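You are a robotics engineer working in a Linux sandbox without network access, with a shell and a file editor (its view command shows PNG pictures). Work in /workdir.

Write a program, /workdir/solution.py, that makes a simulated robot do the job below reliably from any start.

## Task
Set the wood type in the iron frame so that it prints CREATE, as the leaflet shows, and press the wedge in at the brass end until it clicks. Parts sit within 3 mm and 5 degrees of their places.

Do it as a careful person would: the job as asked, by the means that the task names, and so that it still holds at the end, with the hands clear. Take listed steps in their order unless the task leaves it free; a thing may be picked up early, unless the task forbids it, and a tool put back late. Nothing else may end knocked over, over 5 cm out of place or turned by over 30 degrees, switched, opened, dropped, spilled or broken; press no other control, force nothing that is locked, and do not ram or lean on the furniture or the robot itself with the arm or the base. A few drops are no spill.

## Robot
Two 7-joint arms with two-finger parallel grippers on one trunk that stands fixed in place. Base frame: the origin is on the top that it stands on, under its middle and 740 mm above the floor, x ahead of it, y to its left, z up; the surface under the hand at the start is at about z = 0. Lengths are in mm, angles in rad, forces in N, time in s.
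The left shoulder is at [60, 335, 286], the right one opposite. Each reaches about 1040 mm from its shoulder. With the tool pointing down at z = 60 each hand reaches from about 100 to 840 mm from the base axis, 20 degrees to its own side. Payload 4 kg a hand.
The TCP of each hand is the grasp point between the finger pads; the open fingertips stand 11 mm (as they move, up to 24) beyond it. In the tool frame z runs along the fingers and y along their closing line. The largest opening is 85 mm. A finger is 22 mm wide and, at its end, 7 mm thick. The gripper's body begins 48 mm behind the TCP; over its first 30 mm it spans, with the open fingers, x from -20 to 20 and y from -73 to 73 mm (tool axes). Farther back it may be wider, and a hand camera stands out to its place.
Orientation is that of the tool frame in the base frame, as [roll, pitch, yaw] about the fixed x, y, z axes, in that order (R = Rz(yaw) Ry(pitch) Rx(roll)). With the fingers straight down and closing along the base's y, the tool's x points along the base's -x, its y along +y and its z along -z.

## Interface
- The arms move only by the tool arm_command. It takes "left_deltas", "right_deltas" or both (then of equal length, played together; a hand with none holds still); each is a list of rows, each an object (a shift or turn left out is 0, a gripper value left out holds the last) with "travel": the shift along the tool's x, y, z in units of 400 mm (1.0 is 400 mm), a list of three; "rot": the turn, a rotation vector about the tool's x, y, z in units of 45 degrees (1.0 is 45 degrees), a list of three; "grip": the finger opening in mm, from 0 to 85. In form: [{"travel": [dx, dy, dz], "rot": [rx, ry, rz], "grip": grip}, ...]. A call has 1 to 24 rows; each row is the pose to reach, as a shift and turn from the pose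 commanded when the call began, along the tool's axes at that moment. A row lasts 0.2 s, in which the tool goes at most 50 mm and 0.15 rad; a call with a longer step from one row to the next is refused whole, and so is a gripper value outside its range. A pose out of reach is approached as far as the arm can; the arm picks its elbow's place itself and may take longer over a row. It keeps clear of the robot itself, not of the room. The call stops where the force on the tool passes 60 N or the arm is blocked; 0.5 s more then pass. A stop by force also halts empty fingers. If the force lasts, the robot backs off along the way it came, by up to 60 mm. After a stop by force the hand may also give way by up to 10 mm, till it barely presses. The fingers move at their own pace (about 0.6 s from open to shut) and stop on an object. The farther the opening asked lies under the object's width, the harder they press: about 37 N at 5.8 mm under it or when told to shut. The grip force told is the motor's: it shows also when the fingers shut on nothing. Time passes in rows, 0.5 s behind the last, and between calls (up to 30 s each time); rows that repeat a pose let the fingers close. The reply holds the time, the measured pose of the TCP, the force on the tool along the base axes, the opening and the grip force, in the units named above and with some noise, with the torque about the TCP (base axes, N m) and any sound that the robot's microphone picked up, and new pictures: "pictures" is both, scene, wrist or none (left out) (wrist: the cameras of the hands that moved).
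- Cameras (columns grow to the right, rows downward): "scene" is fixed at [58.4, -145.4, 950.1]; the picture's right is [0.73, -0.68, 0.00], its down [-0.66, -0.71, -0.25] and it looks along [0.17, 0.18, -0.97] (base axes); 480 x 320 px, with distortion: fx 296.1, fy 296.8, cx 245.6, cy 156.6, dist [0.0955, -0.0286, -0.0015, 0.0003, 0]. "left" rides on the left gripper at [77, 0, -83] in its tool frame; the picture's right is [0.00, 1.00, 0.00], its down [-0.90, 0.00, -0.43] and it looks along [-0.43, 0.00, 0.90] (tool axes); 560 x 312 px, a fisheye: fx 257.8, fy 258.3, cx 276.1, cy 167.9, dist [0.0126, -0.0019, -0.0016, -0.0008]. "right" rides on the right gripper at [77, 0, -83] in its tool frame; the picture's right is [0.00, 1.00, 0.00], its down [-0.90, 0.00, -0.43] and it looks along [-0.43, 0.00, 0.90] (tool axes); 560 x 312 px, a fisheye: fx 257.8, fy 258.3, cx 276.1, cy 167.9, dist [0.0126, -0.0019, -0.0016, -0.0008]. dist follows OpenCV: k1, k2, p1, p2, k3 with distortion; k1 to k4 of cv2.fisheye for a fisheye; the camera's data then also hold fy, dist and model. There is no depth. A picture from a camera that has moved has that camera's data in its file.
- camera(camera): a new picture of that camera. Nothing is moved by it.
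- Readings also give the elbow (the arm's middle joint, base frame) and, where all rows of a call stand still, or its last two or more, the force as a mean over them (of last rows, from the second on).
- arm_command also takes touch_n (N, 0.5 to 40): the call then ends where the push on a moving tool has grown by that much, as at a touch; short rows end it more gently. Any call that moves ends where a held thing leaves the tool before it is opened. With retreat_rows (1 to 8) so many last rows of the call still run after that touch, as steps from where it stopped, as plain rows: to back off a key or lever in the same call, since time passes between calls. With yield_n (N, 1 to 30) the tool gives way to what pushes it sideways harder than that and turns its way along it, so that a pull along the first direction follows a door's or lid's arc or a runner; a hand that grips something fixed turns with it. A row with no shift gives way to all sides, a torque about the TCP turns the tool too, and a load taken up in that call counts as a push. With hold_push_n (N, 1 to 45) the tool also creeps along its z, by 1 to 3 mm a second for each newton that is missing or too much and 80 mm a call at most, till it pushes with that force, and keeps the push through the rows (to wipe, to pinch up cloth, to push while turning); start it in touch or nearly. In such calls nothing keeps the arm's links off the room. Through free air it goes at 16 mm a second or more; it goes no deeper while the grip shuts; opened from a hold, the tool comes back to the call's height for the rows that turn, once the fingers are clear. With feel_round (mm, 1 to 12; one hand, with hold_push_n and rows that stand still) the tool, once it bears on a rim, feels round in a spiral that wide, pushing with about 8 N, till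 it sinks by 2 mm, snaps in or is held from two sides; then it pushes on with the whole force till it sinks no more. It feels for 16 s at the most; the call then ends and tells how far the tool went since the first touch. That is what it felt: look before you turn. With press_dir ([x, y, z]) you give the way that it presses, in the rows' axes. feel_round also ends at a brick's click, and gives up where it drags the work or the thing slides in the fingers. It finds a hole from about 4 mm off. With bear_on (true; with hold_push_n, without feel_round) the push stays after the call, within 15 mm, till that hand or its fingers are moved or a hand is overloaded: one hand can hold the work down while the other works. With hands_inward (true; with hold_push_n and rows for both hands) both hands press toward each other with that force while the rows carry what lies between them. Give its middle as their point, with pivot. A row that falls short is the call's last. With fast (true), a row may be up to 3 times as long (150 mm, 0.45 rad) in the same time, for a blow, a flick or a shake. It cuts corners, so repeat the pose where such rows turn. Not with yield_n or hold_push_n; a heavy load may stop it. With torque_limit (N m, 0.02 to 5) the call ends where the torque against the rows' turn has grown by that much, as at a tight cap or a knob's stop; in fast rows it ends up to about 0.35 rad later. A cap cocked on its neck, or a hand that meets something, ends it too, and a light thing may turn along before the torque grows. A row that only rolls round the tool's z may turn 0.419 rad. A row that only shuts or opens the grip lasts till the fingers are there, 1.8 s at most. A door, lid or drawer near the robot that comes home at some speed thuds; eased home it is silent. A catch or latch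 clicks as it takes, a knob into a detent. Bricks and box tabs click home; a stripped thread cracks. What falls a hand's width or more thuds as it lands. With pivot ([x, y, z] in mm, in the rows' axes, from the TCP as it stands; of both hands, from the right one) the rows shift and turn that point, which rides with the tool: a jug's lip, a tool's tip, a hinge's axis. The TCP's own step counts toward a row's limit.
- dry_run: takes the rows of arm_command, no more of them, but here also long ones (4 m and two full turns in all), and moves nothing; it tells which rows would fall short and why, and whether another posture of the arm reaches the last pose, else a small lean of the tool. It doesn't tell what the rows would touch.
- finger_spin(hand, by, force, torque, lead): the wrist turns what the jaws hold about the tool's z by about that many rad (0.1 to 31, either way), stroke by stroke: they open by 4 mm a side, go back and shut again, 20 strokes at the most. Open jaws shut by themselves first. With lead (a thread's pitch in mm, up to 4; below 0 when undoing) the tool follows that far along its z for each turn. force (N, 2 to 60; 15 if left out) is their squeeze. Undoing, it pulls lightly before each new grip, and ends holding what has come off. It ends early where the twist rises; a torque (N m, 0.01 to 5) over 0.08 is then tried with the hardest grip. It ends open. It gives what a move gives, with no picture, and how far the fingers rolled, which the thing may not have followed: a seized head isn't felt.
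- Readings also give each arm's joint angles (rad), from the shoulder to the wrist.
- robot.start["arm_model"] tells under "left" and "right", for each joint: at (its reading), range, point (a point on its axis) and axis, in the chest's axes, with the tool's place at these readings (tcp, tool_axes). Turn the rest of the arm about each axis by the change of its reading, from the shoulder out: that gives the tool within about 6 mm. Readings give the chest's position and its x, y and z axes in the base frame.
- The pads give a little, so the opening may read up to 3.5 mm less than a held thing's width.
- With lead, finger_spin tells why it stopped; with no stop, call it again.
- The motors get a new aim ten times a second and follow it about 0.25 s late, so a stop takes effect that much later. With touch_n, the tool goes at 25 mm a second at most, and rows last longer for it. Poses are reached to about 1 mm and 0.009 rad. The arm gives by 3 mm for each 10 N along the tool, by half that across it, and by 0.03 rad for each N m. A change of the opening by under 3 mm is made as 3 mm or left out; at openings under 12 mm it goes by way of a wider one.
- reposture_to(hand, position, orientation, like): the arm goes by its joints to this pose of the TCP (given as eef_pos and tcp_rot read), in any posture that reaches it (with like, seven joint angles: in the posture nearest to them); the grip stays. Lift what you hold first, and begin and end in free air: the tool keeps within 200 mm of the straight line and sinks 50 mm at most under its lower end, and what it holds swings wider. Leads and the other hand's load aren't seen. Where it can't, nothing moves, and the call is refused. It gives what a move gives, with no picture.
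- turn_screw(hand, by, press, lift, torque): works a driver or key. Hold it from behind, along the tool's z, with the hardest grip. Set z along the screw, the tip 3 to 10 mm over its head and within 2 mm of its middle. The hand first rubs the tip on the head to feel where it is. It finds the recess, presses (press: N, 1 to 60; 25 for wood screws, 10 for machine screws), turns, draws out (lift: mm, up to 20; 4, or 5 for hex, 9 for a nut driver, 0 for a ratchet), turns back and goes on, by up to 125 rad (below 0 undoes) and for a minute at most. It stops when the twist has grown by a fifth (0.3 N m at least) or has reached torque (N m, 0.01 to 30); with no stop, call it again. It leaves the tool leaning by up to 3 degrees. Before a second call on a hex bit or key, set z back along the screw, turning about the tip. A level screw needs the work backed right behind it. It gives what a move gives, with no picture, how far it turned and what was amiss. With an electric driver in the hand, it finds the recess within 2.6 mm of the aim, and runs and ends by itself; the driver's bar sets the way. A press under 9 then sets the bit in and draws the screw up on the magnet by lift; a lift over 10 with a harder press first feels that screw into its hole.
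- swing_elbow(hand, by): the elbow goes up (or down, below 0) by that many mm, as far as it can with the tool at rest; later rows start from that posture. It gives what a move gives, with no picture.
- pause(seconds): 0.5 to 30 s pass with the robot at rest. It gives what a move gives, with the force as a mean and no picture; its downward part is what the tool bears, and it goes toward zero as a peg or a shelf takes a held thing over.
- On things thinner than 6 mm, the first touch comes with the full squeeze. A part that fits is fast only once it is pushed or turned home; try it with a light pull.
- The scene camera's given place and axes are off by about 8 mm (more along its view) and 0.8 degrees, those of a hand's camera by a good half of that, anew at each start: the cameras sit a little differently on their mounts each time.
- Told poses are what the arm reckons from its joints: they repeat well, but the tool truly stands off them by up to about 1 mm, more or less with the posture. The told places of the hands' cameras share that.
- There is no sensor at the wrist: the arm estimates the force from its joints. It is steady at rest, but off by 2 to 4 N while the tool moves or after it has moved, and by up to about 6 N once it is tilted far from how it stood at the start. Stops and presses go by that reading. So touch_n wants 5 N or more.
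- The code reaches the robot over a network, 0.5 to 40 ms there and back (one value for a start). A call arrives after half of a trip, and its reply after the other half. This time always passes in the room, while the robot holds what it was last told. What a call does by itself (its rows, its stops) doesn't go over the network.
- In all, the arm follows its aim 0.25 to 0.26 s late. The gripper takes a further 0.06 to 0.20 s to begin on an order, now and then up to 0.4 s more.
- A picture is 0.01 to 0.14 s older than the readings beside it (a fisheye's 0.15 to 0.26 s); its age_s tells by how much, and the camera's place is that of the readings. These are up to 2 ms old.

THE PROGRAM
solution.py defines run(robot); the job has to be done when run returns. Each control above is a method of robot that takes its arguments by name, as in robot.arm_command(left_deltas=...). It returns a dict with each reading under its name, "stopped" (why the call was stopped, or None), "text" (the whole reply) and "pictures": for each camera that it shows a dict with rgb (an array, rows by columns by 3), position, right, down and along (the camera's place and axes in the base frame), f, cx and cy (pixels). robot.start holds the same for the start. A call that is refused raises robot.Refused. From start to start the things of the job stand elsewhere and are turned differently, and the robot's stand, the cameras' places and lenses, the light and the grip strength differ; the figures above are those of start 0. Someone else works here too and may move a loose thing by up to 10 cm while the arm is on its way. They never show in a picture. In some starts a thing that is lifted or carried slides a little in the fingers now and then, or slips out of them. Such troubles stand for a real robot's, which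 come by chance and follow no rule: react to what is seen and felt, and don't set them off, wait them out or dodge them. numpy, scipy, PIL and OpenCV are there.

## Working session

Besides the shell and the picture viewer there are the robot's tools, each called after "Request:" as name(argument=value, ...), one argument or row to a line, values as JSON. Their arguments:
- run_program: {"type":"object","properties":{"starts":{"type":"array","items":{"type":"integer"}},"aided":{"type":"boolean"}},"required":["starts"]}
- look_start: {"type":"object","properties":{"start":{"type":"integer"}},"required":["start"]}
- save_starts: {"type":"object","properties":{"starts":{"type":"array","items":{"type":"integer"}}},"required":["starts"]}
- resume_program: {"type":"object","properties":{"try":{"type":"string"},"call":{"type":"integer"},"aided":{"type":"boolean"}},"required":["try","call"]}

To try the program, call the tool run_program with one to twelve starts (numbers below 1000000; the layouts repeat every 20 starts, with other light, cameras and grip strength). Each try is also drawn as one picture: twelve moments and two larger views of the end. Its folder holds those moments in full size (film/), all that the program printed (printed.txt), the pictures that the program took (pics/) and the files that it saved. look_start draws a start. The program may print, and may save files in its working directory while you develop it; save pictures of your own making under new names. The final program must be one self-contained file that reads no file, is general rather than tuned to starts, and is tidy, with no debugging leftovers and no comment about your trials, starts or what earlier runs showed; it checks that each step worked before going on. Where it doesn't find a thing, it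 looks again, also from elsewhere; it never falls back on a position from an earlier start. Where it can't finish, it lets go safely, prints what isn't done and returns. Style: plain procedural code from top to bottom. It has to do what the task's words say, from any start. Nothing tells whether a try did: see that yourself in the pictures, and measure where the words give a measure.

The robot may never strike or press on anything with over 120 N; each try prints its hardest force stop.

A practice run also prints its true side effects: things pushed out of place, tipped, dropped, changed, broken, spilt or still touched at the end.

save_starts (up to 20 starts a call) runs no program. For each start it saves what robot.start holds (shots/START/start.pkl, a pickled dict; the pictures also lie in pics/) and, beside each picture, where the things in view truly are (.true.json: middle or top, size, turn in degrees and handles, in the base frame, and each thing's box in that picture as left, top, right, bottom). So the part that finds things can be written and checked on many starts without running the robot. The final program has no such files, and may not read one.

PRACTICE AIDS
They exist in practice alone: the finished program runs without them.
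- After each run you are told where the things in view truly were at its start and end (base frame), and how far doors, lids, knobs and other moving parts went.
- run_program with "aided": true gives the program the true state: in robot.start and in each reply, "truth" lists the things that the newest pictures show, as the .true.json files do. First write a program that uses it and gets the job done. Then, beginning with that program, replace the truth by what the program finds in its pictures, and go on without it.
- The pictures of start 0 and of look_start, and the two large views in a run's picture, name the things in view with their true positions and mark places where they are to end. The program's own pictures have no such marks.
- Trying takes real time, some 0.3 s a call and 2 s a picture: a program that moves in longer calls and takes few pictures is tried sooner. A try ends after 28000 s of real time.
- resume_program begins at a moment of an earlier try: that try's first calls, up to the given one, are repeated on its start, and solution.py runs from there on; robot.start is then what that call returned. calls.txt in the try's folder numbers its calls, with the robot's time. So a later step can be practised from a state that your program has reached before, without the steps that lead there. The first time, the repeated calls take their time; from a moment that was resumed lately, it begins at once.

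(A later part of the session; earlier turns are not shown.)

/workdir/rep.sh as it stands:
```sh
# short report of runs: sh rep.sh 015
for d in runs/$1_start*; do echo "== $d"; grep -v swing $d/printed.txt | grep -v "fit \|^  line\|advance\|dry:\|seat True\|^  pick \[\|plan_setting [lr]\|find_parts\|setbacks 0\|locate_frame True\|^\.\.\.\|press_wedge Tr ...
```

```bash
cd /workdir && ls && cat mk.sh && sh rep.sh 015 220 60
```

```text
colstat.py
dev.py
gather.py
lean_test.py
lib0.py
mk.sh
mont.py
p1_core.py
p2_find.py
p3_motion.py
p4_job.py
pics
proto.py
rep.sh
runs
shim.py
shots
solution.py
start0
t1.py
t10.py
t11.py
t12.py
t13.py
t14.py
t15.py
t16.py
t17.py
t18.py
t19.py
t2.py
t20.py
t21.py
t22.py
t3.py
t4.py
t5.py
t6.py
t7.py
t8.py
t9.py
tmp
topple.py
vis.py
cat p1_core.py p2_find.py p3_motion.py p4_job.py $@ > solution.py && python -m pyflakes solution.py 2>/dev/null | head; python -c "import solution"; wc -l solution.py
== runs/015_start0
  calibrate frame(238.7 -22.4 9.0 -20° m0.90 s0.86)
  calibrate frame(239.0 -23.6 9.0 -20° m0.90 s0.86)
  examine wedge(298.7 -233.4 16.5 95° m0.71)
     truth red wedge [299.0, -235.0, 16.0] -85.0 tilt 0
    >#373 press_wedge r None snap [158.0, 6.6, 52.7] [-1.3, -4.5, 25.4] 25
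    SHORT #374 rise right [157.8   7.8  70.   -0.3  -0. ] [156.7   7.1  60.2  -0.3   0. ] [ 1.1  0.5 -0.3  2.1  0.2  0.6  1.3] [157.0, -161.9, 658.9]
CREATE is set and the wedge has clicked.
pictures 46 cpu 8 widest elbow {'left': 446.9, 'right': 432.0}
== runs/015_start1
  calibrate frame(305.2 67.1 9.0 -169° m0.94 s0.82)
  calibrate frame(305.6 69.0 9.0 -169° m0.93 s0.82)
  search None
STEP #202 E pic 27 setbacks 1
  examine E(276.3 133.8 10.7 -123° m0.81 s0.95)
     truth letter e block [276.0, 135.0, 12.0] -124.0 tilt 0
  examine wedge(342.6 -245.3 16.5 97° m0.71)
     truth red wedge [342.0, -244.0, 16.0] -84.0 tilt 0
    >#428 press_wedge r None snap [391.5, 87.0, 52.7] [-6.2, -6.0, 26.2] 25
    SHORT #429 rise right [390.9  85.2  70.   -2.9  -0. ] [390.4  84.4  56.4  -2.9  -0. ] [ 1.1  0.8  0.3  1.5 -0.3  0.9 -0.5] [204.1, -71.0, 584.9]
CREATE is set and the wedge has clicked.
pictures 54 cpu 18 widest elbow {'left': 423.1, 'right': 424.1}
== runs/015_start16
  calibrate frame(287.0 77.2 9.0 138° m0.93 s0.84)
  calibrate frame(285.9 75.6 9.0 138° m0.95 s0.84)
  search None
  pick None
STEP #212 R pic 29 setbacks 1
  examine R(419.1 247.0 17.0 -99° m0.85 s0.95)
     truth letter r block [419.0, 246.0, 17.0] -99.0 tilt 0
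  examine wedge(356.6 -239.3 14.8 88° m0.74)
     truth red wedge [357.0, -240.0, 16.0] -92.0 tilt 0
    >#477 press_wedge r None snap [351.6, 16.5, 52.7] [-1.4, -6.3, 26.0] 25
    SHORT #478 rise right [352.8  18.2  70.   -0.7  -0. ] [351.6  18.9  58.1  -0.7  -0. ] [ 0.8  0.6 -0.1  1.8  0.1  0.7  1.5] [231.2, -150.9, 625.8]
CREATE is set and the wedge has clicked.
pictures 59 cpu 38 widest elbow {'left': 438.8, 'right': 405.0}
== runs/015_start2
  calibrate None
  calibrate frame(159.5 -40.8 9.0 116° m0.94 s0.92)
  calibrate frame(160.8 -40.9 9.0 116° m0.94 s0.92)
    WIDE #290 park right [111.0, -518.1, 658.8] [253.6, -242.7, 297.8] [ 1.8 -0.5  0.8  2.1  0.4  1.4 -1. ]
  examine wedge(302.8 -291.2 16.5 106° m0.72)
     truth red wedge [303.0, -290.0, 16.0] -75.0 tilt 0
    >#456 press_wedge r None snap [199.3, -119.2, 52.6] [-2.0, 0.5, 23.5] 25
    SHORT #457 rise right [ 197.9 -119.    70.    -1.1    0. ] [ 197.8 -119.3   61.6   -1.1    0. ] [ 1.   0.3  0.1  2.4 -0.   0.4  1.1] [134.0, -220.0, 685.0]
CREATE is set and the wedge has clicked.
pictures 53 cpu 9 widest elbow {'left': 460.0, 'right': 518.1}
== runs/015_start4
  calibrate frame(279.3 43.4 9.0 -142° m0.93 s0.77)
  calibrate frame(278.1 43.5 9.0 -142° m0.93 s0.77)
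  search None
  pick None
STEP #169 R pic 24 setbacks 1
  examine R(419.6 233.9 16.9 -96° m0.83 s0.92)
     truth letter r block [419.0, 233.0, 17.0] -96.0 tilt 0
  examine wedge(346.6 -198.7 16.5 94° m0.69)
     truth red wedge [346.0, -200.0, 16.0] -86.0 tilt 0
    >#418 press_wedge r None snap [347.7, 97.7, 52.6] [-5.0, -6.7, 24.1] 25
    SHORT #419 rise right [348.8  97.7  70.   -2.5   0. ] [348.7  97.4  56.4  -2.5   0. ] [ 1.2  0.8  0.4  1.6 -0.4  0.9 -0. ] [163.0, -59.0, 591.0]
CREATE is set and the wedge has clicked.
pictures 54 cpu 17 widest elbow {'left': 450.0, 'right': 454.0}
== runs/015_start6
  calibrate frame(292.9 65.8 9.0 88° m0.95 s0.82)
  calibrate frame(291.8 66.4 9.0 88° m0.93 s0.82)
  search None
  examine wedge(350.3 -246.8 16.5 100° m0.75)
     truth red wedge [350.0, -248.0, 16.0] -80.0 tilt 0
    >#386 press_wedge r None snap [289.6, -20.8, 52.8] [-3.2, -3.1, 24.4] 25
    SHORT #387 rise right [290.7 -21.1  70.   -1.6   0. ] [290.6 -21.1  59.7  -1.6   0. ] [ 0.8  0.5 -0.1  2.   0.1  0.6  0.5] [204.8, -179.0, 650.9]
CREATE is set and the wedge has clicked.
pictures 47 cpu 13 widest elbow {'left': 469.1, 'right': 431.1}
== runs/015_start7
  calibrate frame(373.0 109.0 9.0 -20° m0.94 s0.89)
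  calibrate frame(371.4 109.2 9.0 -20° m0.93 s0.89)
  search None
  pick None
STEP #197 R pic 28 setbacks 1
  examine R(419.1 294.9 16.7 -94° m0.91 s0.94)
     truth letter r block [418.0, 294.0, 17.0] -94.0 tilt 0
  examine wedge(372.3 -219.7 16.5 96° m0.76)
     truth red wedge [372.0, -220.0, 16.0] -85.0 tilt 0
    >#448 press_wedge r None snap [289.6, 140.6, 52.7] [-2.4, -5.6, 24.5] 25
    SHORT #449 rise right [291.4 140.5  70.   -0.4  -0. ] [290.6 138.6  55.8  -0.4  -0. ] [ 0.9  0.8 -0.4  1.5  0.3  0.9  1.4] [246.9, -100.1, 585.2]
CREATE is set and the wedge has clicked.
pictures 58 cpu 19 widest elbow {'left': 415.9, 'right': 356.0}
== runs/015_start8
  calibrate frame(259.5 60.6 9.0 59° m0.95 s0.71)
  calibrate frame(258.7 60.0 9.0 59° m0.95 s0.71)
STEP #137 C pic 20 setbacks 1
  examine C(271.5 -45.4 12.8 79° up[-0.0, 0.0, -1.0] m0.87)
     truth letter c block [272.0, -46.0, 12.0] 79.0 tilt 180
  plan_moving left [271.2 -47.   10.9   1.4   0.7] -> [310.9 -49.   12.6   0.8  -0.6] gap 48
  examine C(305.1 -54.1 12.0 48° up[-1.0, 0.0, 0.0] m0.80) face[0.7 0.7 0. ]
     truth letter c block [306.0, -54.0, 12.0] 48.0 tilt 90
  plan_moving left [304.  -55.3  10.1   0.8   0.7] -> [308.8 -50.4  11.6   3.4  -0.6] gap 48
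    >#284 put_down l the force on the tool changed by as much as was as  [320.9, -46.3, 34.5] [1.3, 2.0, 1.1] 
  examine wedge(360.2 -243.0 16.5 107° m0.81)
     truth red wedge [361.0, -244.0, 16.0] -74.0 tilt 0
    >#555 press_wedge r None snap [213.8, -15.0, 53.0] [-2.1, -7.0, 24.6] 25
    SHORT #556 rise right [214.7 -14.3  70.   -2.1   0. ] [214.6 -13.9  60.1  -2.1   0. ] [ 1.4  0.5  0.3  2.1 -0.3  0.6  0.2] [104.9, -142.1, 659.0]
CREATE is set and the wedge has clicked.
pictures 67 cpu 30 widest elbow {'left': 431.9, 'right': 440.0}
```

```bash
cd /workdir && cat p1_core.py p2_find.py
```

```text
"""Sets the wood type CREATE in the iron frame and presses the wedge home.

Lengths are in mm and angles in rad. The frame's own x runs from its brass end to its iron end; a block's
own x runs along the line of type and its y towards the top of its letter.
"""
import contextlib
import functools
import itertools
import math

import cv2
import numpy as np
from scipy.spatial.transform import Rotation

PI = math.pi
UP = np.array([0.0, 0.0, 1.0])
SIDE = {'left': 1, 'right': -1}
OTHER = {'left': 'right', 'right': 'left'}

# The parts.
LINE = ['C', 'R', 'E', 'A', 'T', 'E', 'flower', 'wedge']
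SIZE = {'C': (24, 32, 21), 'R': (26, 32, 21), 'E': (22, 32, 21), 'A': (27, 32, 21), 'T': (24, 32, 21),
        'N': (29, 32, 21), 'K': (28, 32, 21), 'flower': (20, 32, 21), 'wedge': (14, 31, 21),
        'stray': (30, 30, 24), 'frame': (198, 50, 18), 'tray': (241, 241, 11)}
WEDGE_TAPER = (2.5, 7.0)
TRAY_FLOOR = 6.0
POCKET_FLOOR = 8.0
POCKET_END = 91.0
RIM = 18.0

# The robot: shoulders, and how far the fingertips lie beyond the TCP and the wrist behind it.
SHOULDER = {'left': np.array([60.0, 335.0, 286.0]), 'right': np.array([60.0, -335.0, 286.0])}
TIP = 23.3
WRIST = 309.5
EASY_POSTURE = [-0.3, 0.1, 0.0, 1.5, 0.0, 1.5, 1.6]

# What is known during a run.
readings, aims, offsets, mounts, table_colours, scene = {}, {}, {}, {}, {}, {}
parked, sounds = set(), []


# ---------------------------------------------------------------- geometry

def wrap(angle):
    return (angle + PI) % (2 * PI) - PI


def turn(vector):
    return cv2.Rodrigues(np.asarray(vector, float))[0]


def heading(yaw):
    return np.array([math.cos(yaw), math.sin(yaw), 0.0])


def make_body(name, pos, rot):
    return {'name': name, 'size': np.array(SIZE[name], float), 'pos': np.array(pos, float), 'rot': rot}


def yaw_of(body):
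    return math.atan2(body['rot'][1, 0], body['rot'][0, 0])


def to_base(body, points):
    return body['pos'] + np.asarray(points, float) @ body['rot'].T


def to_own(body, points):
    return (np.asarray(points, float) - body['pos']) @ body['rot']


def relative_to(carrier, body):
    return dict(body, pos=to_own(carrier, body['pos']), rot=carrier['rot'].T @ body['rot'])


def carried_by(carrier, body):
    return dict(body, pos=to_base(carrier, body['pos']), rot=carrier['rot'] @ body['rot'])


def turned_round(body):
    return dict(body, rot=turn(UP * PI) @ body['rot'])


def corners_of(body):
    return to_base(body, np.array(list(itertools.product((-0.5, 0.5), repeat=3))) * body['size'])


def top_of(body):
    return corners_of(body)[:, 2].max()


# ---------------------------------------------------------------- pictures

def make_view(hand, picture, tool, opening):
    rgb = picture['rgb'].astype(np.float32)
    view = {key: picture[key] for key in ('f', 'fy', 'cx', 'cy', 'dist')}
    view.update(hand=hand, tool=tool, opening=opening, told=picture['position'] + offsets[hand],
                axes=np.array([picture['right'], picture['down'], picture['along']], float))
    if hand not in table_colours:
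        table_colours[hand] = table_colour(rgb)
    view['rgb'] = cv2.GaussianBlur(rgb / table_colours[hand], (0, 0), 0.6)
    return view


def table_colour(rgb):
    """The colour of the wooden top: what is both bright and warm in a picture from high up."""
    pixels = cv2.GaussianBlur(rgb, (0, 0), 2)[:200, 80:-80].reshape(-1, 3) + 1
    pixels = pixels[pixels[:, 1] > np.percentile(pixels[:, 1], 45)]
    warm = pixels[:, 0] / pixels[:, 2]
    return np.median(pixels[warm > np.percentile(warm, 40)], axis=0).astype(np.float32)


def brightness(rgb):
    return rgb @ np.array([0.3, 0.6, 0.1], np.float32)


def warmth(rgb):
    """About 0 on the top, 0.3 on the type's wood and -0.3 on grey things."""
    return np.log((rgb[..., 0] + 0.03) / (rgb[..., 2] + 0.03))


def redness(rgb):
    return np.log((rgb[..., 0] + 0.03) / (rgb[..., 1] + 0.03))


def eye_of(view):
    return view['told'] + mounts[view['hand']][:3] @ view['axes']


def project(view, points):
    mount = mounts[view['hand']]
    seen = ((points - view['told']) @ view['axes'].T - mount[:3]) @ turn(mount[3:])
    radius = np.hypot(seen[..., 0], seen[..., 1]) + 1e-9
    angle = np.arctan2(radius, seen[..., 2])
    scale = angle * np.polyval([*view['dist'][3::-1], 1.0], angle ** 2) / radius
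    return np.stack([view['cx'] + view['f'] * seen[..., 0] * scale,
                     view['cy'] + view['fy'] * seen[..., 1] * scale], axis=-1)


def colours_at(view, pixels):
    pixels = pixels.astype(np.float32)
    return cv2.remap(view['rgb'], pixels[..., 0], pixels[..., 1], cv2.INTER_LINEAR, borderMode=cv2.BORDER_REPLICATE)


def in_sight(view, points, blockers=()):
    """Which points lie within the picture and behind neither the fingers nor the given bodies."""
    height, width = view['rgb'].shape[:2]
    pixels = project(view, points)
    clear = (pixels[..., 1] > 2) & (pixels[..., 1] < height - 3) & (pixels[..., 0] > 2) & (pixels[..., 0] < width - 3)
    clear &= np.hypot(pixels[..., 0] - view['cx'], pixels[..., 1] - view['cy']) < 272
    eye = to_own(view['tool'], eye_of(view))
    rays = to_own(view['tool'], points) - eye
    tip = np.interp(view['opening'], [0, 32, 50, 85], [TIP + 0.6, TIP, TIP - 2.3, 11])
    for x in (12, 6, 0, -6, -12):
        share = (x - eye[0]) / np.minimum(rays[..., 0], -1e-6)
        aside = np.abs(eye[1] + share * rays[..., 1]) - view['opening'] / 2
        back = tip - eye[2] - share * rays[..., 2]
        clear &= ~((share < 1) & (back > -2) & (aside > -1 - 2 * (back > 30)) & (aside < 12 + 6 * np.maximum(back - 20, 0)))
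    for body in blockers:
        eye = to_own(body, eye_of(view))
        rays = to_own(body, points) - eye + 1e-9
        low, high = (-body['size'] / 2 - 1.5 - eye) / rays, (body['size'] / 2 + 1.5 - eye) / rays
        enter, leave = np.minimum(low, high).max(-1), np.maximum(low, high).min(-1)
        clear &= ~((enter < leave) & (enter < 1) & (leave > 0))
    return clear


def level_grid(middle, half, pitch):
    """Points of a level plane: columns go along x and rows along y."""
    xs, ys = (np.arange(-(h // pitch), h // pitch + 1) * pitch for h in half)
    x, y = np.meshgrid(xs, ys)
    return np.stack([x, y, np.zeros(x.shape)], axis=-1) + middle


# ---------------------------------------------------------------- fitting a body to its edges

@functools.cache
def edges_of(name):
    """Points on a part's edges, each with its edge's direction and the normals of the two faces that meet there."""
    x, y, z = np.array(SIZE[name]) / 2
    profile = [(x, z), (x, WEDGE_TAPER[1] - z), (x - WEDGE_TAPER[0], -z)] if name == 'wedge' else [(x, z), (x, -z)]
    ring = np.array([(a, 0, b) for a, b in profile] + [(-a, 0, b) for a, b in profile[::-1]])
    end = np.array([0.0, 1.0, 0.0])
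    sides = np.cross(np.roll(ring, -1, axis=0) - ring, end)
    sides /= np.linalg.norm(sides, axis=1, keepdims=True)
    edges = []
    for i, corner in enumerate(ring):
        edges.append((corner - y * end, corner + y * end, sides[i - 1], sides[i]))
        edges += [(corner + y * out, ring[(i + 1) % len(ring)] + y * out, sides[i], out) for out in (end, -end)]
    samples = []
    for start, stop, *normals in edges:
        length = np.linalg.norm(stop - start)
        way = (stop - start) / length
        samples += [(start + along * way, way, normals) for along in np.linspace(1.5, length - 1.5, int(min(length / 2, 40)))]
    return [np.array(column) for column in zip(*samples)]


def facing_edges(body, eye):
    """The points on edges that show from the eye, each edge's direction, and whether it is part of the outline."""
    points, ways, normals = edges_of(body['name'])
    eye = to_own(body, eye)
    facing = np.sum(normals * (eye - points)[:, None], axis=-1) / np.linalg.norm(eye)
    outline = (facing.min(axis=1) <= 0) & (facing.max(axis=1) > 0)
    crease = (facing.min(axis=1) >= 0.15) & (np.sum(normals.prod(axis=1), axis=-1) < 0.5) & (body['name'] != 'frame')
    return points[outline | crease], ways[outline | crease], outline[outline | crease]


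def match_edges(view, body, reach, blockers):
    """Looks across each visible edge point for the step in colour that the body should make there."""
    own, ways, outline = facing_edges(body, eye_of(view))
    keep = in_sight(view, to_base(body, own), blockers)
    own, ways, outline = own[keep], ways[keep], outline[keep]
    if not len(own):
        return own, np.zeros((0, 2)), np.zeros((0, 2)), 0
    pixels = project(view, to_base(body, own))
    along = project(view, to_base(body, own + 0.1 * ways)) - pixels
    along /= np.linalg.norm(along, axis=1, keepdims=True) + 1e-9
    normals = along[:, ::-1] * [1, -1]
    core = project(view, to_base(body, ways * np.sum(own * ways, axis=1, keepdims=True)))
    normals *= np.sign(np.sum(normals * (pixels - core), axis=1))[:, None]
    steps = np.arange(-reach - 2.5, reach + 2.6, 0.5)
    lines = pixels[:, None] + steps[None, :, None] * normals[:, None]
    profile = sum(colours_at(view, lines + shift * along[:, None]) for shift in (-1, 0, 1)) / 3
    inside, outside = profile[:, :-8], profile[:, 8:]
    slope = np.linalg.norm(profile[:, 5:-3] - profile[:, 3:-5], axis=-1) / (brightness(profile[:, 4:-4]) + 1)
    if body['name'] == 'frame':
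        brass = (own[:, :1] < -90) & (np.abs(own[:, 1:2]) < 19)
        fitting = np.where(brass, (warmth(inside) > warmth(outside) + 0.2) & (warmth(outside) > -0.12),
                           brightness(outside) > 1.2 * brightness(inside))
    else:
        tint = redness if body['name'] == 'wedge' else warmth
        fitting = np.where(outline[:, None], tint(inside) > tint(outside) + 0.07,
                           np.minimum(tint(inside), tint(outside)) > 0.1)
    left, middle, right = slope[:, :-2], slope[:, 1:-1], slope[:, 2:]
    peaks = (middle >= left) & (middle > right) & (middle > 0.012) & fitting[:, 1:-1]
    score = peaks * np.sqrt(middle) * np.exp(-(steps[5:-5] / reach) ** 2)
    rows = np.flatnonzero(score.max(axis=1) > 0)
    best = score.argmax(axis=1)[rows]
    left, middle, right = left[rows, best], middle[rows, best], right[rows, best]
    offset = steps[5:-5][best] + 0.25 * (right - left) / (2 * middle - left - right)
    return own[rows], pixels[rows] + offset[:, None] * normals[rows], normals[rows], len(own)


def fit_body(body, views, doubt, reaches, axes=np.eye(3), blockers=(), calibrate=False):
    """Moves the body onto its edges in the views. doubt: how far it may be off, as shifts and turns along axes.

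    With calibrate, the mount of the views' camera is fitted too. The result's 'match' is the share of edge
    points that agree with the pictures.
    """
    hand = views[0]['hand']
    mount = mounts[hand].copy()
    doubt = np.array([*doubt, *([6, 6, 6, 0.02, 0.02, 0.02] if calibrate else [0] * 6)], float)
    free = np.eye(12)[doubt > 0] * doubt

    def moved(x):
        change = x @ free
        mounts[hand] = mount + change[6:]
        return dict(body, pos=body['pos'] + axes @ change[:3], rot=turn(axes @ change[3:6]) @ body['rot'])

    def misses(x):
        now = moved(x)
        return np.concatenate([np.sum((project(view, to_base(now, own)) - pixels) * normals, axis=1)
                               for view, (own, pixels, normals, _) in zip(views, matches)])

    x = np.zeros(len(free))
    for reach in reaches:
        matches = [match_edges(view, moved(x), reach, blockers) for view in views]
        for _ in range(3):
            miss = misses(x)
            slopes = np.stack([misses(x + 1e-3 * unit) - miss for unit in np.eye(len(x))], axis=1) / 1e-3
            weighted = slopes.T / (1 + (miss / (0.4 * reach)) ** 2) ** 2
            x -= np.linalg.solve(weighted @ slopes + np.eye(len(x)), weighted @ miss + x)
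    agreeing = np.sum(np.exp(-(misses(x) / (0.6 * reaches[-1])) ** 2))
    return dict(moved(x), match=agreeing / max(sum(match[3] for match in matches), 20))


# ---------------------------------------------------------------- finding things

# The raised faces of the type as seen from above. A character is 1 mm wide and 2 mm high.
FACE_NAMES = ['C', 'R', 'E', 'A', 'T', 'N', 'K', 'flower']
FACES = """
|   .....####.....       |         ......####...... |   .################  |          .####.           |
|  ####'' ''''#####.     |      .#####''''######'   |   ###'    ''#####'   |         .#######          |
|  ##'         '#####.   |     #####'     ######    |   ##        #####    |         ########.         |
|  ''           #######. |     #####      ######    |             #####    |        ##########         |
|                ####### |     #####      ######    |             #####    |       .###########        |
|                ####### |     ######     ######    |      ##.  ..#####    |       #######  ###.       |
|                ####### |      '######..#######    |      ############    |      #######   '###.      |
|                ####### |        ##############    |      ##'   '#####    |     .########.######      |
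|                ####### |       .#####' '######    |             #####    |     #################     |
| .#.           #######' |      ######'   ######    |  .          #####    |    #######        ###.    |
| ###          .#####'   |     ######     ######    |  ##         #####    |   .######         '###    |
| ####..    ..#####'     |   .######     .######    |  ###.     ..#####.   |  .#######         .####.  |
|  ''''#########''       |  ######'     #########   |  '#################  |  #########        ####### |
| #####################. |   .####.         ...####.   |    ######      #########.. |                    |
| ####'''########''''### |    '###        .########    |     ''###       '######    |                    |
| ###     ######     '## |     ##        .########     |        ###.      ######    |         ..         |
| '''     ######      '' |     ##      .##########     |         '###.    ######    |     ....###....    |
|         ######         |     ##.    ############     |           '###..#######    |    ############    |
|         ######         |     ###  .#######'  ###     |           .############    |    .###########    |
|         ######         |     ###########'    ###     |          .#############    |  ################  |
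|         ######         |     ##########'     ###     |         ###############    |    '###########'   |
|         ######         |     ########'       ###     |       .#######  '######    |    .###########    |
|         ######         |     #######'        ###     |      .######'    ######    |    ''''####''''    |
|         ######         |     #####'          ###     |     #######'     ######    |         ''         |
|         #######        |     ####'           ####    |   .######'      .######.   |                    |
|       ###########      |     '''           '######'  |  #######'      ########### |                    |
"""
LEGIBLE = 0.75


@functools.cache
def face_of(name):
    """A block's top, 1 on bare wood and 0 on the raised face; columns go along its x and rows along its y."""
    bank, column = divmod(FACE_NAMES.index(name), 4)
    lines = [line.split('|')[column + 1] for line in FACES.split('\n')[1 + 13 * bank:14 + 13 * bank]]
    wood = np.array([[mark not in inked for mark in line] for line in lines for inked in ("#'", '#.')], np.float32)
    return cv2.GaussianBlur(np.pad(wood[::-1], ((3, 3), (0, 0)), constant_values=1), (0, 0), 1.0)


def wood_tone(rgb):
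    return rgb[..., 0] - 0.6 * rgb[..., 2]


def disc(radius):
    return cv2.getStructuringElement(cv2.MORPH_ELLIPSE, (2 * radius + 1, 2 * radius + 1))


def plan_view(view, grid, blockers=()):
    return colours_at(view, project(view, grid)), in_sight(view, grid, blockers)


def find_box(name, grid, shade, yaws):
    """The place and turn at which an outline of this size best encloses a high shade, with a low one around it."""
    pitch = grid[0, 1, 0] - grid[0, 0, 0]
    half = np.array(SIZE[name][:2]) / 2
    kernel_grid = level_grid(0, [np.linalg.norm(half) + 20] * 2, pitch)
    best = None
    for yaw in yaws:
        beyond = (np.abs(kernel_grid @ turn(UP * yaw))[..., :2] - half).max(axis=-1)
        inside, around = (beyond > -14) & (beyond < 0), (beyond > 0) & (beyond < 14)
        scores = cv2.filter2D(shade, -1, inside / inside.sum() - around / around.sum(), borderType=cv2.BORDER_CONSTANT)
        if best is None or scores.max() > best['score']:
            x, y, _ = grid.reshape(-1, 3)[scores.argmax()]
            best = dict(make_body(name, [x, y, SIZE[name][2] / 2], turn(UP * yaw)), score=scores.max())
    return best


def find_tray(view):
    grid = level_grid([310, 280 * np.sign(view['told'][1]), 9], (200, 260), 2.5)
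    rgb, seen = plan_view(view, grid)
    tray = find_box('tray', grid, np.clip(-warmth(rgb), 0, 0.25) * seen * 4, np.radians(np.arange(-45, 45, 1.5)))
    return tray if tray['score'] > 0.4 else None


def find_leaflet(views):
    """For each y, the least x of the white leaflet's foot near it."""
    grid = level_grid([550, 0, 0], (200, 600), 4)
    white = np.zeros(grid.shape[:2], np.uint8)
    for view in views:
        rgb, seen = plan_view(view, grid)
        white |= cv2.morphologyEx(np.uint8(seen & (warmth(rgb) < -0.15) & (brightness(rgb) > 0.75)), cv2.MORPH_OPEN, disc(1))
    for tray in scene['trays']:
        white[np.abs(to_own(tray, grid)[..., :2]).max(axis=-1) < 132] = 0
    foot = np.where(white, grid[..., 0], 750).min(axis=1)
    return grid[:, 0, 1], cv2.erode(foot[:, None], np.ones((31, 1)))[:, 0]


def find_frame(view):
    """The iron frame, dark against the top; the warmer of its ends is the brass one."""
    grid = level_grid([290, 30, RIM], (260, 280), 2.5)
    rgb, seen = plan_view(view, grid)
    seen &= grid[..., 0] < np.interp(grid[..., 1], *scene['leaflet'])
    frame = find_box('frame', grid, np.clip(0.8 - brightness(rgb), -0.1, 0.4) * seen * 2.5, np.radians(np.arange(0, 180, 2)))
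    ends = [plan_view(view, to_base(frame, level_grid([x, 0, 9], (7, 12), 1))) for x in (-95, 95)]
    brass, iron = (warmth(rgb).mean(axis=0).max() for rgb, _ in ends)
    if frame['score'] < 0.3 or abs(brass - iron) < 0.15 or not all(seen.mean() > 0.9 for _, seen in ends):
        return None
    return frame if brass > iron else turned_round(frame)


def floor_under(place):
    if np.all(np.abs(to_own(scene['frame'], place)[:2]) < (POCKET_END, 18)):
        return POCKET_FLOOR
    return TRAY_FLOOR * any(np.abs(to_own(tray, place)[:2]).max() < 125 for tray in scene['trays'])


def read_block(view, place, reach, names=FACE_NAMES, yaws=np.radians(np.arange(0, 360, 5))):
    """The upright block within reach of a place whose top best shows one of the faces, with its 'score'."""
    half = 24 + reach
    tone = wood_tone(colours_at(view, project(view, level_grid(place + 11.5 * UP, (half + 8, half + 8), 1))))
    best = {'score': -1}
    for yaw in yaws:
        matrix = cv2.getRotationMatrix2D((half + 8, half + 8), math.degrees(yaw), 1)
        matrix[:, 2] -= 8.5
        turned = cv2.warpAffine(tone, matrix, (2 * half + 2, 2 * half + 2))
        for name in names:
            width = SIZE[name][0]
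            left = half + 1 - reach - (width + 1) // 2
            scores = cv2.matchTemplate(turned[9:-9, left:left + width + 2 * reach], face_of(name), cv2.TM_CCOEFF_NORMED)
            _, score, _, (column, row) = cv2.minMaxLoc(scores)
            if score > best['score']:
                shift = [left + column + width / 2 - half, row + 25 - half, 0]
                best = dict(make_body(name, place + turn(UP * yaw) @ shift, turn(UP * yaw)), score=score)
    return best


def wholly_seen(view, body, middle, half):
    return np.abs(body['pos'] - middle)[:2].max() < half - 15 and in_sight(view, corners_of(body)).all()


def find_parts(view, middle, half):
    """Brings the loose parts around a place up to date: upright type by its face, the wedge by its red, and any
    other piece of wood as a 'stray'."""
    grid, eye, frame = level_grid([*middle[:2], 20], (half, half), 1.5), eye_of(view), scene['frame']
    brass = dict(frame, pos=to_base(frame, [-95, 0, 0]), size=np.array([10, 36, 18]))
    rgb, seen = plan_view(view, grid, [brass, *scene['line']])
    behind, on_top = (grid + (grid - eye) * drop / (eye[2] - 20) for drop in (8, 20))
    seen &= (on_top[..., 0] < np.interp(on_top[..., 1], *scene['leaflet']) - 5) & (np.hypot(grid[..., 0], grid[..., 1]) > 120)
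    off_grey = np.min([(np.abs(to_own(box, behind)) - box['size'] / 2)[..., :2].max(axis=-1)
                       for box in (frame, *scene['trays'])], axis=0)
    warm = warmth(rgb)
    odd = seen & ((warm > np.where(off_grey < -7, -0.14, 0.12)) | ((off_grey > 16) & (warm < -0.14)))
    odd = cv2.morphologyEx(np.uint8(odd), cv2.MORPH_CLOSE, disc(3)) * seen
    found = []
    for _ in range(24):
        odd = cv2.morphologyEx(odd, cv2.MORPH_OPEN, disc(4))
        if not odd.any():
            break
        depth = cv2.GaussianBlur(cv2.distanceTransform(odd, cv2.DIST_L2, 3), (0, 0), 3)
        near = (np.linalg.norm(grid - grid.reshape(-1, 3)[depth.argmax()], axis=-1) < 24) & (odd > 0)
        place = grid[near].mean(axis=0)
        place += (place - eye) * (9.5 - floor_under(place)) / (eye[2] - 20)
        part = make_body('wedge', place, np.eye(3)) if np.median(redness(rgb)[near]) > 0.4 else read_block(view, place, 12)
        if part.get('score', 1) < LEGIBLE:
            part = make_body('stray', place, np.eye(3))
        odd[near | ~in_sight(view, grid, [dict(part, size=part['size'] + 4)])] = 0
        solid = np.percentile(warm[near], 85) > 0.1 if part['name'] != 'stray' else np.median(warm[near]) > 0.08 and depth.max() > 4.5
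        if solid and wholly_seen(view, part, middle, half):
            found.append(part)
    scene['parts'] = found + [part for part in scene['parts'] if not wholly_seen(view, part, middle, half - 5)
                              and all(np.linalg.norm(part['pos'] - new['pos']) > 20 for new in found)]
    return found


def fit_lying(name, place, views):
    """Fits a part that lies flat on any of its faces or, if that fits poorly, leans or lies on something."""
    rests = [turn(axis * PI / 2) @ turn([0, flip, 0]) for axis in np.eye(3) for flip in (0, PI)[:1 + (name == 'wedge')]]
    tilts = [np.zeros(3)] + [0.45 * heading(k * PI / 3) for k in range(6)]
    floor, best = floor_under(place), {'match': 0}
    for seats, doubt in (([(0, tilts[0])], np.array([6, 6, 0, 0, 0, 0.3])),
                         (itertools.product((0, 12, 23), tilts), np.array([6, 6, 5, 0.2, 0.2, 0.3]))):
        fits = []
        for (lift, tilt), rest, yaw in itertools.product(seats, rests, np.arange(6) * PI / 6):
            rot = turn(tilt) @ turn(UP * yaw) @ rest
            body = make_body(name, [*place[:2], floor + lift + np.abs(rot[2]) @ SIZE[name] / 2], rot)
            fits.append(fit_body(body, views, doubt, [12, 7, 4]))
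        for fit in sorted(fits, key=lambda fit: -fit['match'])[:12]:
            fit = fit_body(fit, views, doubt / 2, [4, 3, 2, 2])
            if fit['match'] > best['match'] and corners_of(fit)[:, 2].min() > min(floor, TRAY_FLOOR) - 2.5:
                best = fit
        if best['match'] > 0.65:
            break
        best = dict(best, match=best['match'] * 1.12)
    return best


def read_together(place, views):
    """The block whose face several views agree on, at whatever height it stands."""
    best, most = None, 1.2
    for height in np.arange(10.5, 46, 3):
        reads = [read_block(view, np.array([*place[:2], height]), 14) for view in views]
        reads = [read for read in reads if read['score'] > LEGIBLE - 0.1 and all(
            read['name'] != seated['name'] or np.linalg.norm(read['pos'] - seated['pos']) > 8 for seated in scene['line'])]
        for read in reads:
            alike = [other for other in reads if other['name'] == read['name'] and np.linalg.norm(other['pos'] - read['pos']) < 7]
            middle = np.mean([other['pos'] for other in alike], axis=0)
            agreement = sum(other['score'] * math.exp(-np.sum((other['pos'] - middle) ** 2) / 40) for other in alike)
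            if agreement > most:
                best, most = dict(read, pos=middle), agreement
    return best


def ink_on(views, block):
    """The share of a block's own top that is dark with a raised face, in the view that shows the most of it."""
    points = to_base(block, level_grid([0, 0, 11.5], (8, 12), 1))
    shares = [0.0]
    for view in views:
        ray = to_own(block, eye_of(view)) - 11.5 * UP
        rgb, seen = plan_view(view, points, scene['line'])
        if ray[2] > 0.25 * np.linalg.norm(ray) and seen.mean() > 0.6:
            shares.append(np.mean(warmth(rgb[seen]) < 0))
    return max(shares)


def place_frame(frame):
    scene['line'] = [carried_by(frame, relative_to(scene['frame'], part)) for part in scene['line']]
    scene['frame'] = frame


def slot_of(index):
    """Where along the frame a part of the line sits when the line is closed up."""
    return POCKET_END - sum(SIZE[name][0] + 0.1 for name in LINE[:index]) - SIZE[LINE[index]][0] / 2


def seated_at(name, along):
    return carried_by(scene['frame'], make_body(name, [along, 0, POCKET_FLOOR + 10.5 - RIM / 2], np.eye(3)))


def read_line(view):
    """The parts that stand in their places in the frame, counted from the iron end up to the first that doesn't."""
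    line = []
    for index, name in enumerate(LINE):
        part = seated_at(name, slot_of(index))
        if name == 'wedge':
            rgb, _ = plan_view(view, to_base(part, level_grid([-1, 0, 11], (4, 12), 1)))
            good = np.mean(redness(rgb) > 0.3) > 0.9
        else:
            read = read_block(view, part['pos'], 6, [name], yaw_of(part) + np.radians([-3, 0, 3]))
            along, aside, _ = to_own(part, read['pos'])
            good = read['score'] > LEGIBLE and -3.5 < along < 2.5 and abs(aside) < 2.5
            part = seated_at(name, slot_of(index) + along)
        if not good:
            break
        line.append(part)
    return line
```

```bash
cd /workdir && cat p3_motion.py
```

```text
# ---------------------------------------------------------------- moving the arms
# A stance is [x, y, z, yaw, lean]: the place of the fingertips, the heading that the hand's camera looks in
# (counted on through full turns), and the lean about the closing line (above 0 the camera rises).

def note(reply):
    readings.update({key: value for key, value in reply.items() if key.startswith(('left_', 'right_'))})
    return reply


def opening(hand):
    return readings[hand + '_grip_width']


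def tool_now(hand):
    return {'pos': readings[hand + '_eef_pos'] + offsets[hand],
            'rot': Rotation.from_euler('xyz', readings[hand + '_tcp_rot']).as_matrix()}


def tool_at(stance):
    rot = turn(UP * stance[3]) @ turn([0, stance[4] + PI, 0])
    return {'pos': stance[:3] - TIP * rot[:, 2], 'rot': rot}


def stance_of(tool, near_yaw):
    yaw = math.atan2(-tool['rot'][0, 1], tool['rot'][1, 1])
    lean = math.atan2(-tool['rot'][:, 2] @ heading(yaw), -tool['rot'][2, 2])
    return np.array([*to_base(tool, [0, 0, TIP]), near_yaw + wrap(yaw - near_yaw), lean])


def stance_holding(held, body, near_yaw):
    """The stance in which what is held (told in the tool's axes) stands like the body."""
    rot = body['rot'] @ held['rot'].T
    return stance_of({'pos': body['pos'] - rot @ held['pos'], 'rot': rot}, near_yaw)


def at_height(stance, height):
    return np.array([*stance[:2], height, *stance[3:]])


def aim_at_reading(hand):
    """Takes the pose that is read for the commanded one; the last joint tells how far the wrist is wound."""
    tool = tool_now(hand)
    near_yaw = bearing(hand, tool['pos']) + SIDE[hand] * (PI - readings[hand + '_joint angles'][6])
    aims[hand] = dict(tool, yaw=stance_of(tool, near_yaw)[3], count=1)


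def stance_now(hand):
    return stance_of(aims[hand], aims[hand]['yaw'])


def bearing(hand, place):
    return math.atan2(place[1] - SHOULDER[hand][1], place[0] - SHOULDER[hand][0])


def is_far(start, goal):
    return np.linalg.norm((goal - start)[:2]) > 50 or abs(goal[3] - start[3]) > 0.5


def stances_along(hand, way, step, swing):
    """Stances a step apart. A hand that leans far comes upright to travel: else its wrist may flip over."""
    stances = [stance_now(hand)]
    for stop in way:
        ends = [end * [1, 1, 1, 1, 0] for end in (stances[-1], stop) if abs(end[4]) > 0.3 and is_far(stances[-1], stop)]
        for goal in (*ends, stop):
            start, change = stances[-1], goal - stances[-1]
            count = math.ceil(max(np.linalg.norm(change[:3]) / step + TIP * abs(change[4]) / step,
                                  np.linalg.norm(change[3:]) / swing, 1))
            stances += [start + change * (i + 1) / count for i in range(count)]
    return stances[1:]


def rows_for(hand, stances):
    aim = aims[hand]
    return [{'travel': (to_own(aim, tool['pos']) / 400).tolist(),
             'rot': (Rotation.from_matrix(aim['rot'].T @ tool['rot']).as_rotvec() / (PI / 4)).tolist()}
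            for tool in map(tool_at, stances)]


def lift_elbow(robot, hand):
    """An elbow that has swung aside stays so, and would sweep the room: this takes it back up."""
    aside = heading(bearing(hand, to_base(tool_now(hand), [0, 0, -WRIST])) + PI / 2)
    if abs((readings[hand + '_elbow'] - SHOULDER[hand]) @ aside) > 70:
        with contextlib.suppress(robot.Refused):
            note(robot.swing_elbow(hand=hand, by=250))


def move(robot, hand, goal, step=40.0, grip=None, **options):
    """Moves in a straight line to a stance and tells whether the hand got there.

    Rows count from the commanded pose, which isn't told: it is reckoned here and trimmed by the readings.
    """
    stances = stances_along(hand, [np.array(goal, float)], step, 0.13)
    far = is_far(stance_now(hand), goal)
    while stances:
        most = 24
        if far:
            lift_elbow(robot, hand)
            most = 2 if SIDE[hand] * readings[hand + '_elbow'][1] > 400 else 12
        count = sum(abs(bearing(hand, stance) - bearing(hand, stances[0])) < 0.4 for stance in stances[:most])
        part, stances = stances[:count], stances[count:]
        rows = [row if grip is None else dict(row, grip=float(grip)) for row in rows_for(hand, part)]
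        reply = note(robot.arm_command(**{hand + '_deltas': rows}, **options))
        sounds.append(str(reply.get('heard') or ''))
        asked, now = tool_at(part[-1]), tool_now(hand)
        shift, twist = now['pos'] - asked['pos'], Rotation.from_matrix(now['rot'] @ asked['rot'].T).as_rotvec()
        if reply['stopped'] or np.linalg.norm(shift) > 4 or np.linalg.norm(twist) > 0.04:
            aim_at_reading(hand)
            return False
        count = min(aims[hand]['count'] + 1, 12)
        aims[hand] = {'pos': asked['pos'] + shift / count, 'rot': turn(twist / count) @ asked['rot'],
                      'yaw': part[-1][3], 'count': count}
    return True


def set_grip(robot, hand, width):
    note(robot.arm_command(**{hand + '_deltas': [{'grip': float(width)}]}))
    return opening(hand)


def rise(robot, hand, height, step=20.0):
    for _ in range(2):
        if stance_now(hand)[2] < height - 1:
            move(robot, hand, at_height(stance_now(hand), height), step)


def look(robot, hand):
    note(robot.pause(seconds=0.5))
    picture = robot.camera(camera=hand)['pictures'][hand]
    return make_view(hand, picture, tool_now(hand), opening(hand))


def strain(hand, stance):
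    """How awkward a stance is for the arm: 0 where it is at ease, and infinite out of reach."""
    wrist = to_base(tool_at(stance), [0, 0, -WRIST])
    span = np.linalg.norm(wrist - SHOULDER[hand])
    roll = SIDE[hand] * (stance[3] - bearing(hand, stance))
    if not (248 < span < 730 and 0.15 < roll < 6.5 and wrist[0] > 90):
        return math.inf
    if abs(stance[4]) > 0.3 and not (span > 300 and wrist[0] > 160 and SIDE[hand] * wrist[1] < 380):
        return math.inf
    return max(0, 270 - span, span - 690, 170 - wrist[0]) / 30 + max(0, 0.5 - roll, roll - 4.6)


def least_strain(hand, stance):
    return min(strain(hand, stance + [0, 0, 0, 2 * PI * turns, 0]) for turns in (-2, -1, 0, 1, 2))


@functools.cache
def hand_shape(gap):
    """Points on the fingers, their links, the gripper's body, its camera and the wrist, in the tool's axes."""
    pieces = [((-11, 0, 11), (gap / 2 + 1, gap / 2 + 7), (TIP - 10, TIP)), ((-14, 14), (gap / 2, gap / 2 + 22), (-10,)),
              ((-20, 20), (0, 25, 50, 73), (-48,)), ((-45, 45), (0, 22, 45), (-140, -110, -80)),
              ((65, 85, 105), (0, 15, 30), (-70,)), ((-55, 55), (55,), (-WRIST,))]
    return np.array([[x, side * y, z] for piece in pieces for x, y, z in itertools.product(*piece) for side in (-1, 1)])


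def clear_of_leaflet(stance):
    x, y, z = to_base(tool_at(stance), hand_shape(85)).T
    return bool(np.all((x < np.interp(y, *scene['leaflet']) - 12 + 0.3 * z) | (z > 300)))


def obstructed(points, part):
    """Whether any of the points lies in the top, a tray, the frame or any part but this one."""
    for body in (scene['frame'], *scene['line'], *scene['parts']):
        if body is not part and np.all(np.abs(to_own(body, points)) < body['size'] / 2 + 1.5, axis=-1).any():
            return True
    for tray in scene['trays']:
        outward = np.abs(to_own(tray, points))[:, :2].max(axis=-1)
        if np.any((outward < 129) & (points[:, 2] < np.where(outward > 116, 12.5, TRAY_FLOOR + 2))):
            return True
    return points[:, 2].min() < 2


def windings(hand, way):
    """The ways through these stances that differ by full turns of the wrist, each with its strain."""
    ways = [(0.0, [])]
    for i, stance in enumerate(way):
        longer = []
        for cost, chosen in ways:
            last = chosen[-1] if chosen else stance_now(hand)
            yaw = last[3] + wrap(stance[3] - last[3])
            for turns in (0,) if i and abs(yaw - last[3]) < 1e-6 and np.allclose(last[:2], stance[:2], atol=50) else (0, -1, 1):
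                wound = np.array([*stance[:3], yaw + 2 * PI * turns, stance[4]])
                longer.append((max(cost, strain(hand, wound)) + 0.02 * abs(turns), chosen + [wound]))
        ways = [entry for entry in longer if entry[0] < math.inf]
    return ways


def choose(robot, options, tries=14):
    """Of the options (cost, hand, way, extra), the cheapest that the arm can follow, as (hand, way, extra)."""
    for hand in SIDE:
        if abs(readings[hand + '_joint angles'][4]) > 1.9:
            park(robot, hand)
    ranked = sorted(((cost + more + 0.2 * (hand in parked), hand, wound, extra) for cost, hand, way, extra in options
                     for more, wound in windings(hand, way)), key=lambda option: option[0])
    for _, hand, way, extra in ranked:
        if tries == 0:
            break
        if not all(map(clear_of_leaflet, stances_along(hand, way, 40, 0.3))):
            continue
        tries -= 1
        if not park(robot, OTHER[hand]):
            continue
        lift_elbow(robot, hand)
        ladder = (stances_along(hand, way, step, step / 130) for step in (70, 100, 140, 190, 260))
        stances = next((stances for stances in ladder if len(stances) <= 24), None)
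        if stances and not robot.dry_run(**{hand + '_deltas': rows_for(hand, stances)}).get(hand + ' hand would fall short'):
            parked.discard(hand)
            return hand, way, extra
    return None


def park(robot, hand):
    """Takes the hand up and out to its own side, where the other arm can pass, and tells whether it is there."""
    if hand in parked:
        return True
    rise(robot, hand, 140)
    move(robot, hand, stance_now(hand) * [1, 1, 1, 1, 0])
    place = [350, 450 * SIDE[hand], 410]
    stance = np.array([*place, bearing(hand, place) + SIDE[hand] * PI / 2, 0])
    if not move(robot, hand, stance, step=48) or np.abs(np.subtract(readings[hand + '_joint angles'], EASY_POSTURE)).max() > 1.7:
        rise(robot, hand, 250)
        tool = tool_at(stance)
        with contextlib.suppress(robot.Refused):
            note(robot.reposture_to(hand=hand, position=tool['pos'].tolist(), like=EASY_POSTURE,
                                    orientation=Rotation.from_matrix(tool['rot']).as_euler('xyz').tolist()))
            aim_at_reading(hand)
    if np.linalg.norm(stance_now(hand)[:3] - place) < 30:
        parked.add(hand)
    return hand in parked


def look_at(robot, place, height, yaws, hands=tuple(SIDE)):
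    """A picture of a place from the fingertips' given height, in the first of the headings that is at ease."""
    back = 30 - 0.2 * height
    options = [(0.1 * rank, hand, [np.array([*(place + back * heading(yaw))[:2], height, yaw, 0])], None)
               for rank, yaw in enumerate(yaws) for hand in hands]
    chosen = choose(robot, options, tries=6)
    if chosen is None:
        return None
    hand, way, _ = chosen
    rise(robot, hand, min(height, 70))
    move(robot, hand, way[0], grip=85)
    return look(robot, hand)
```

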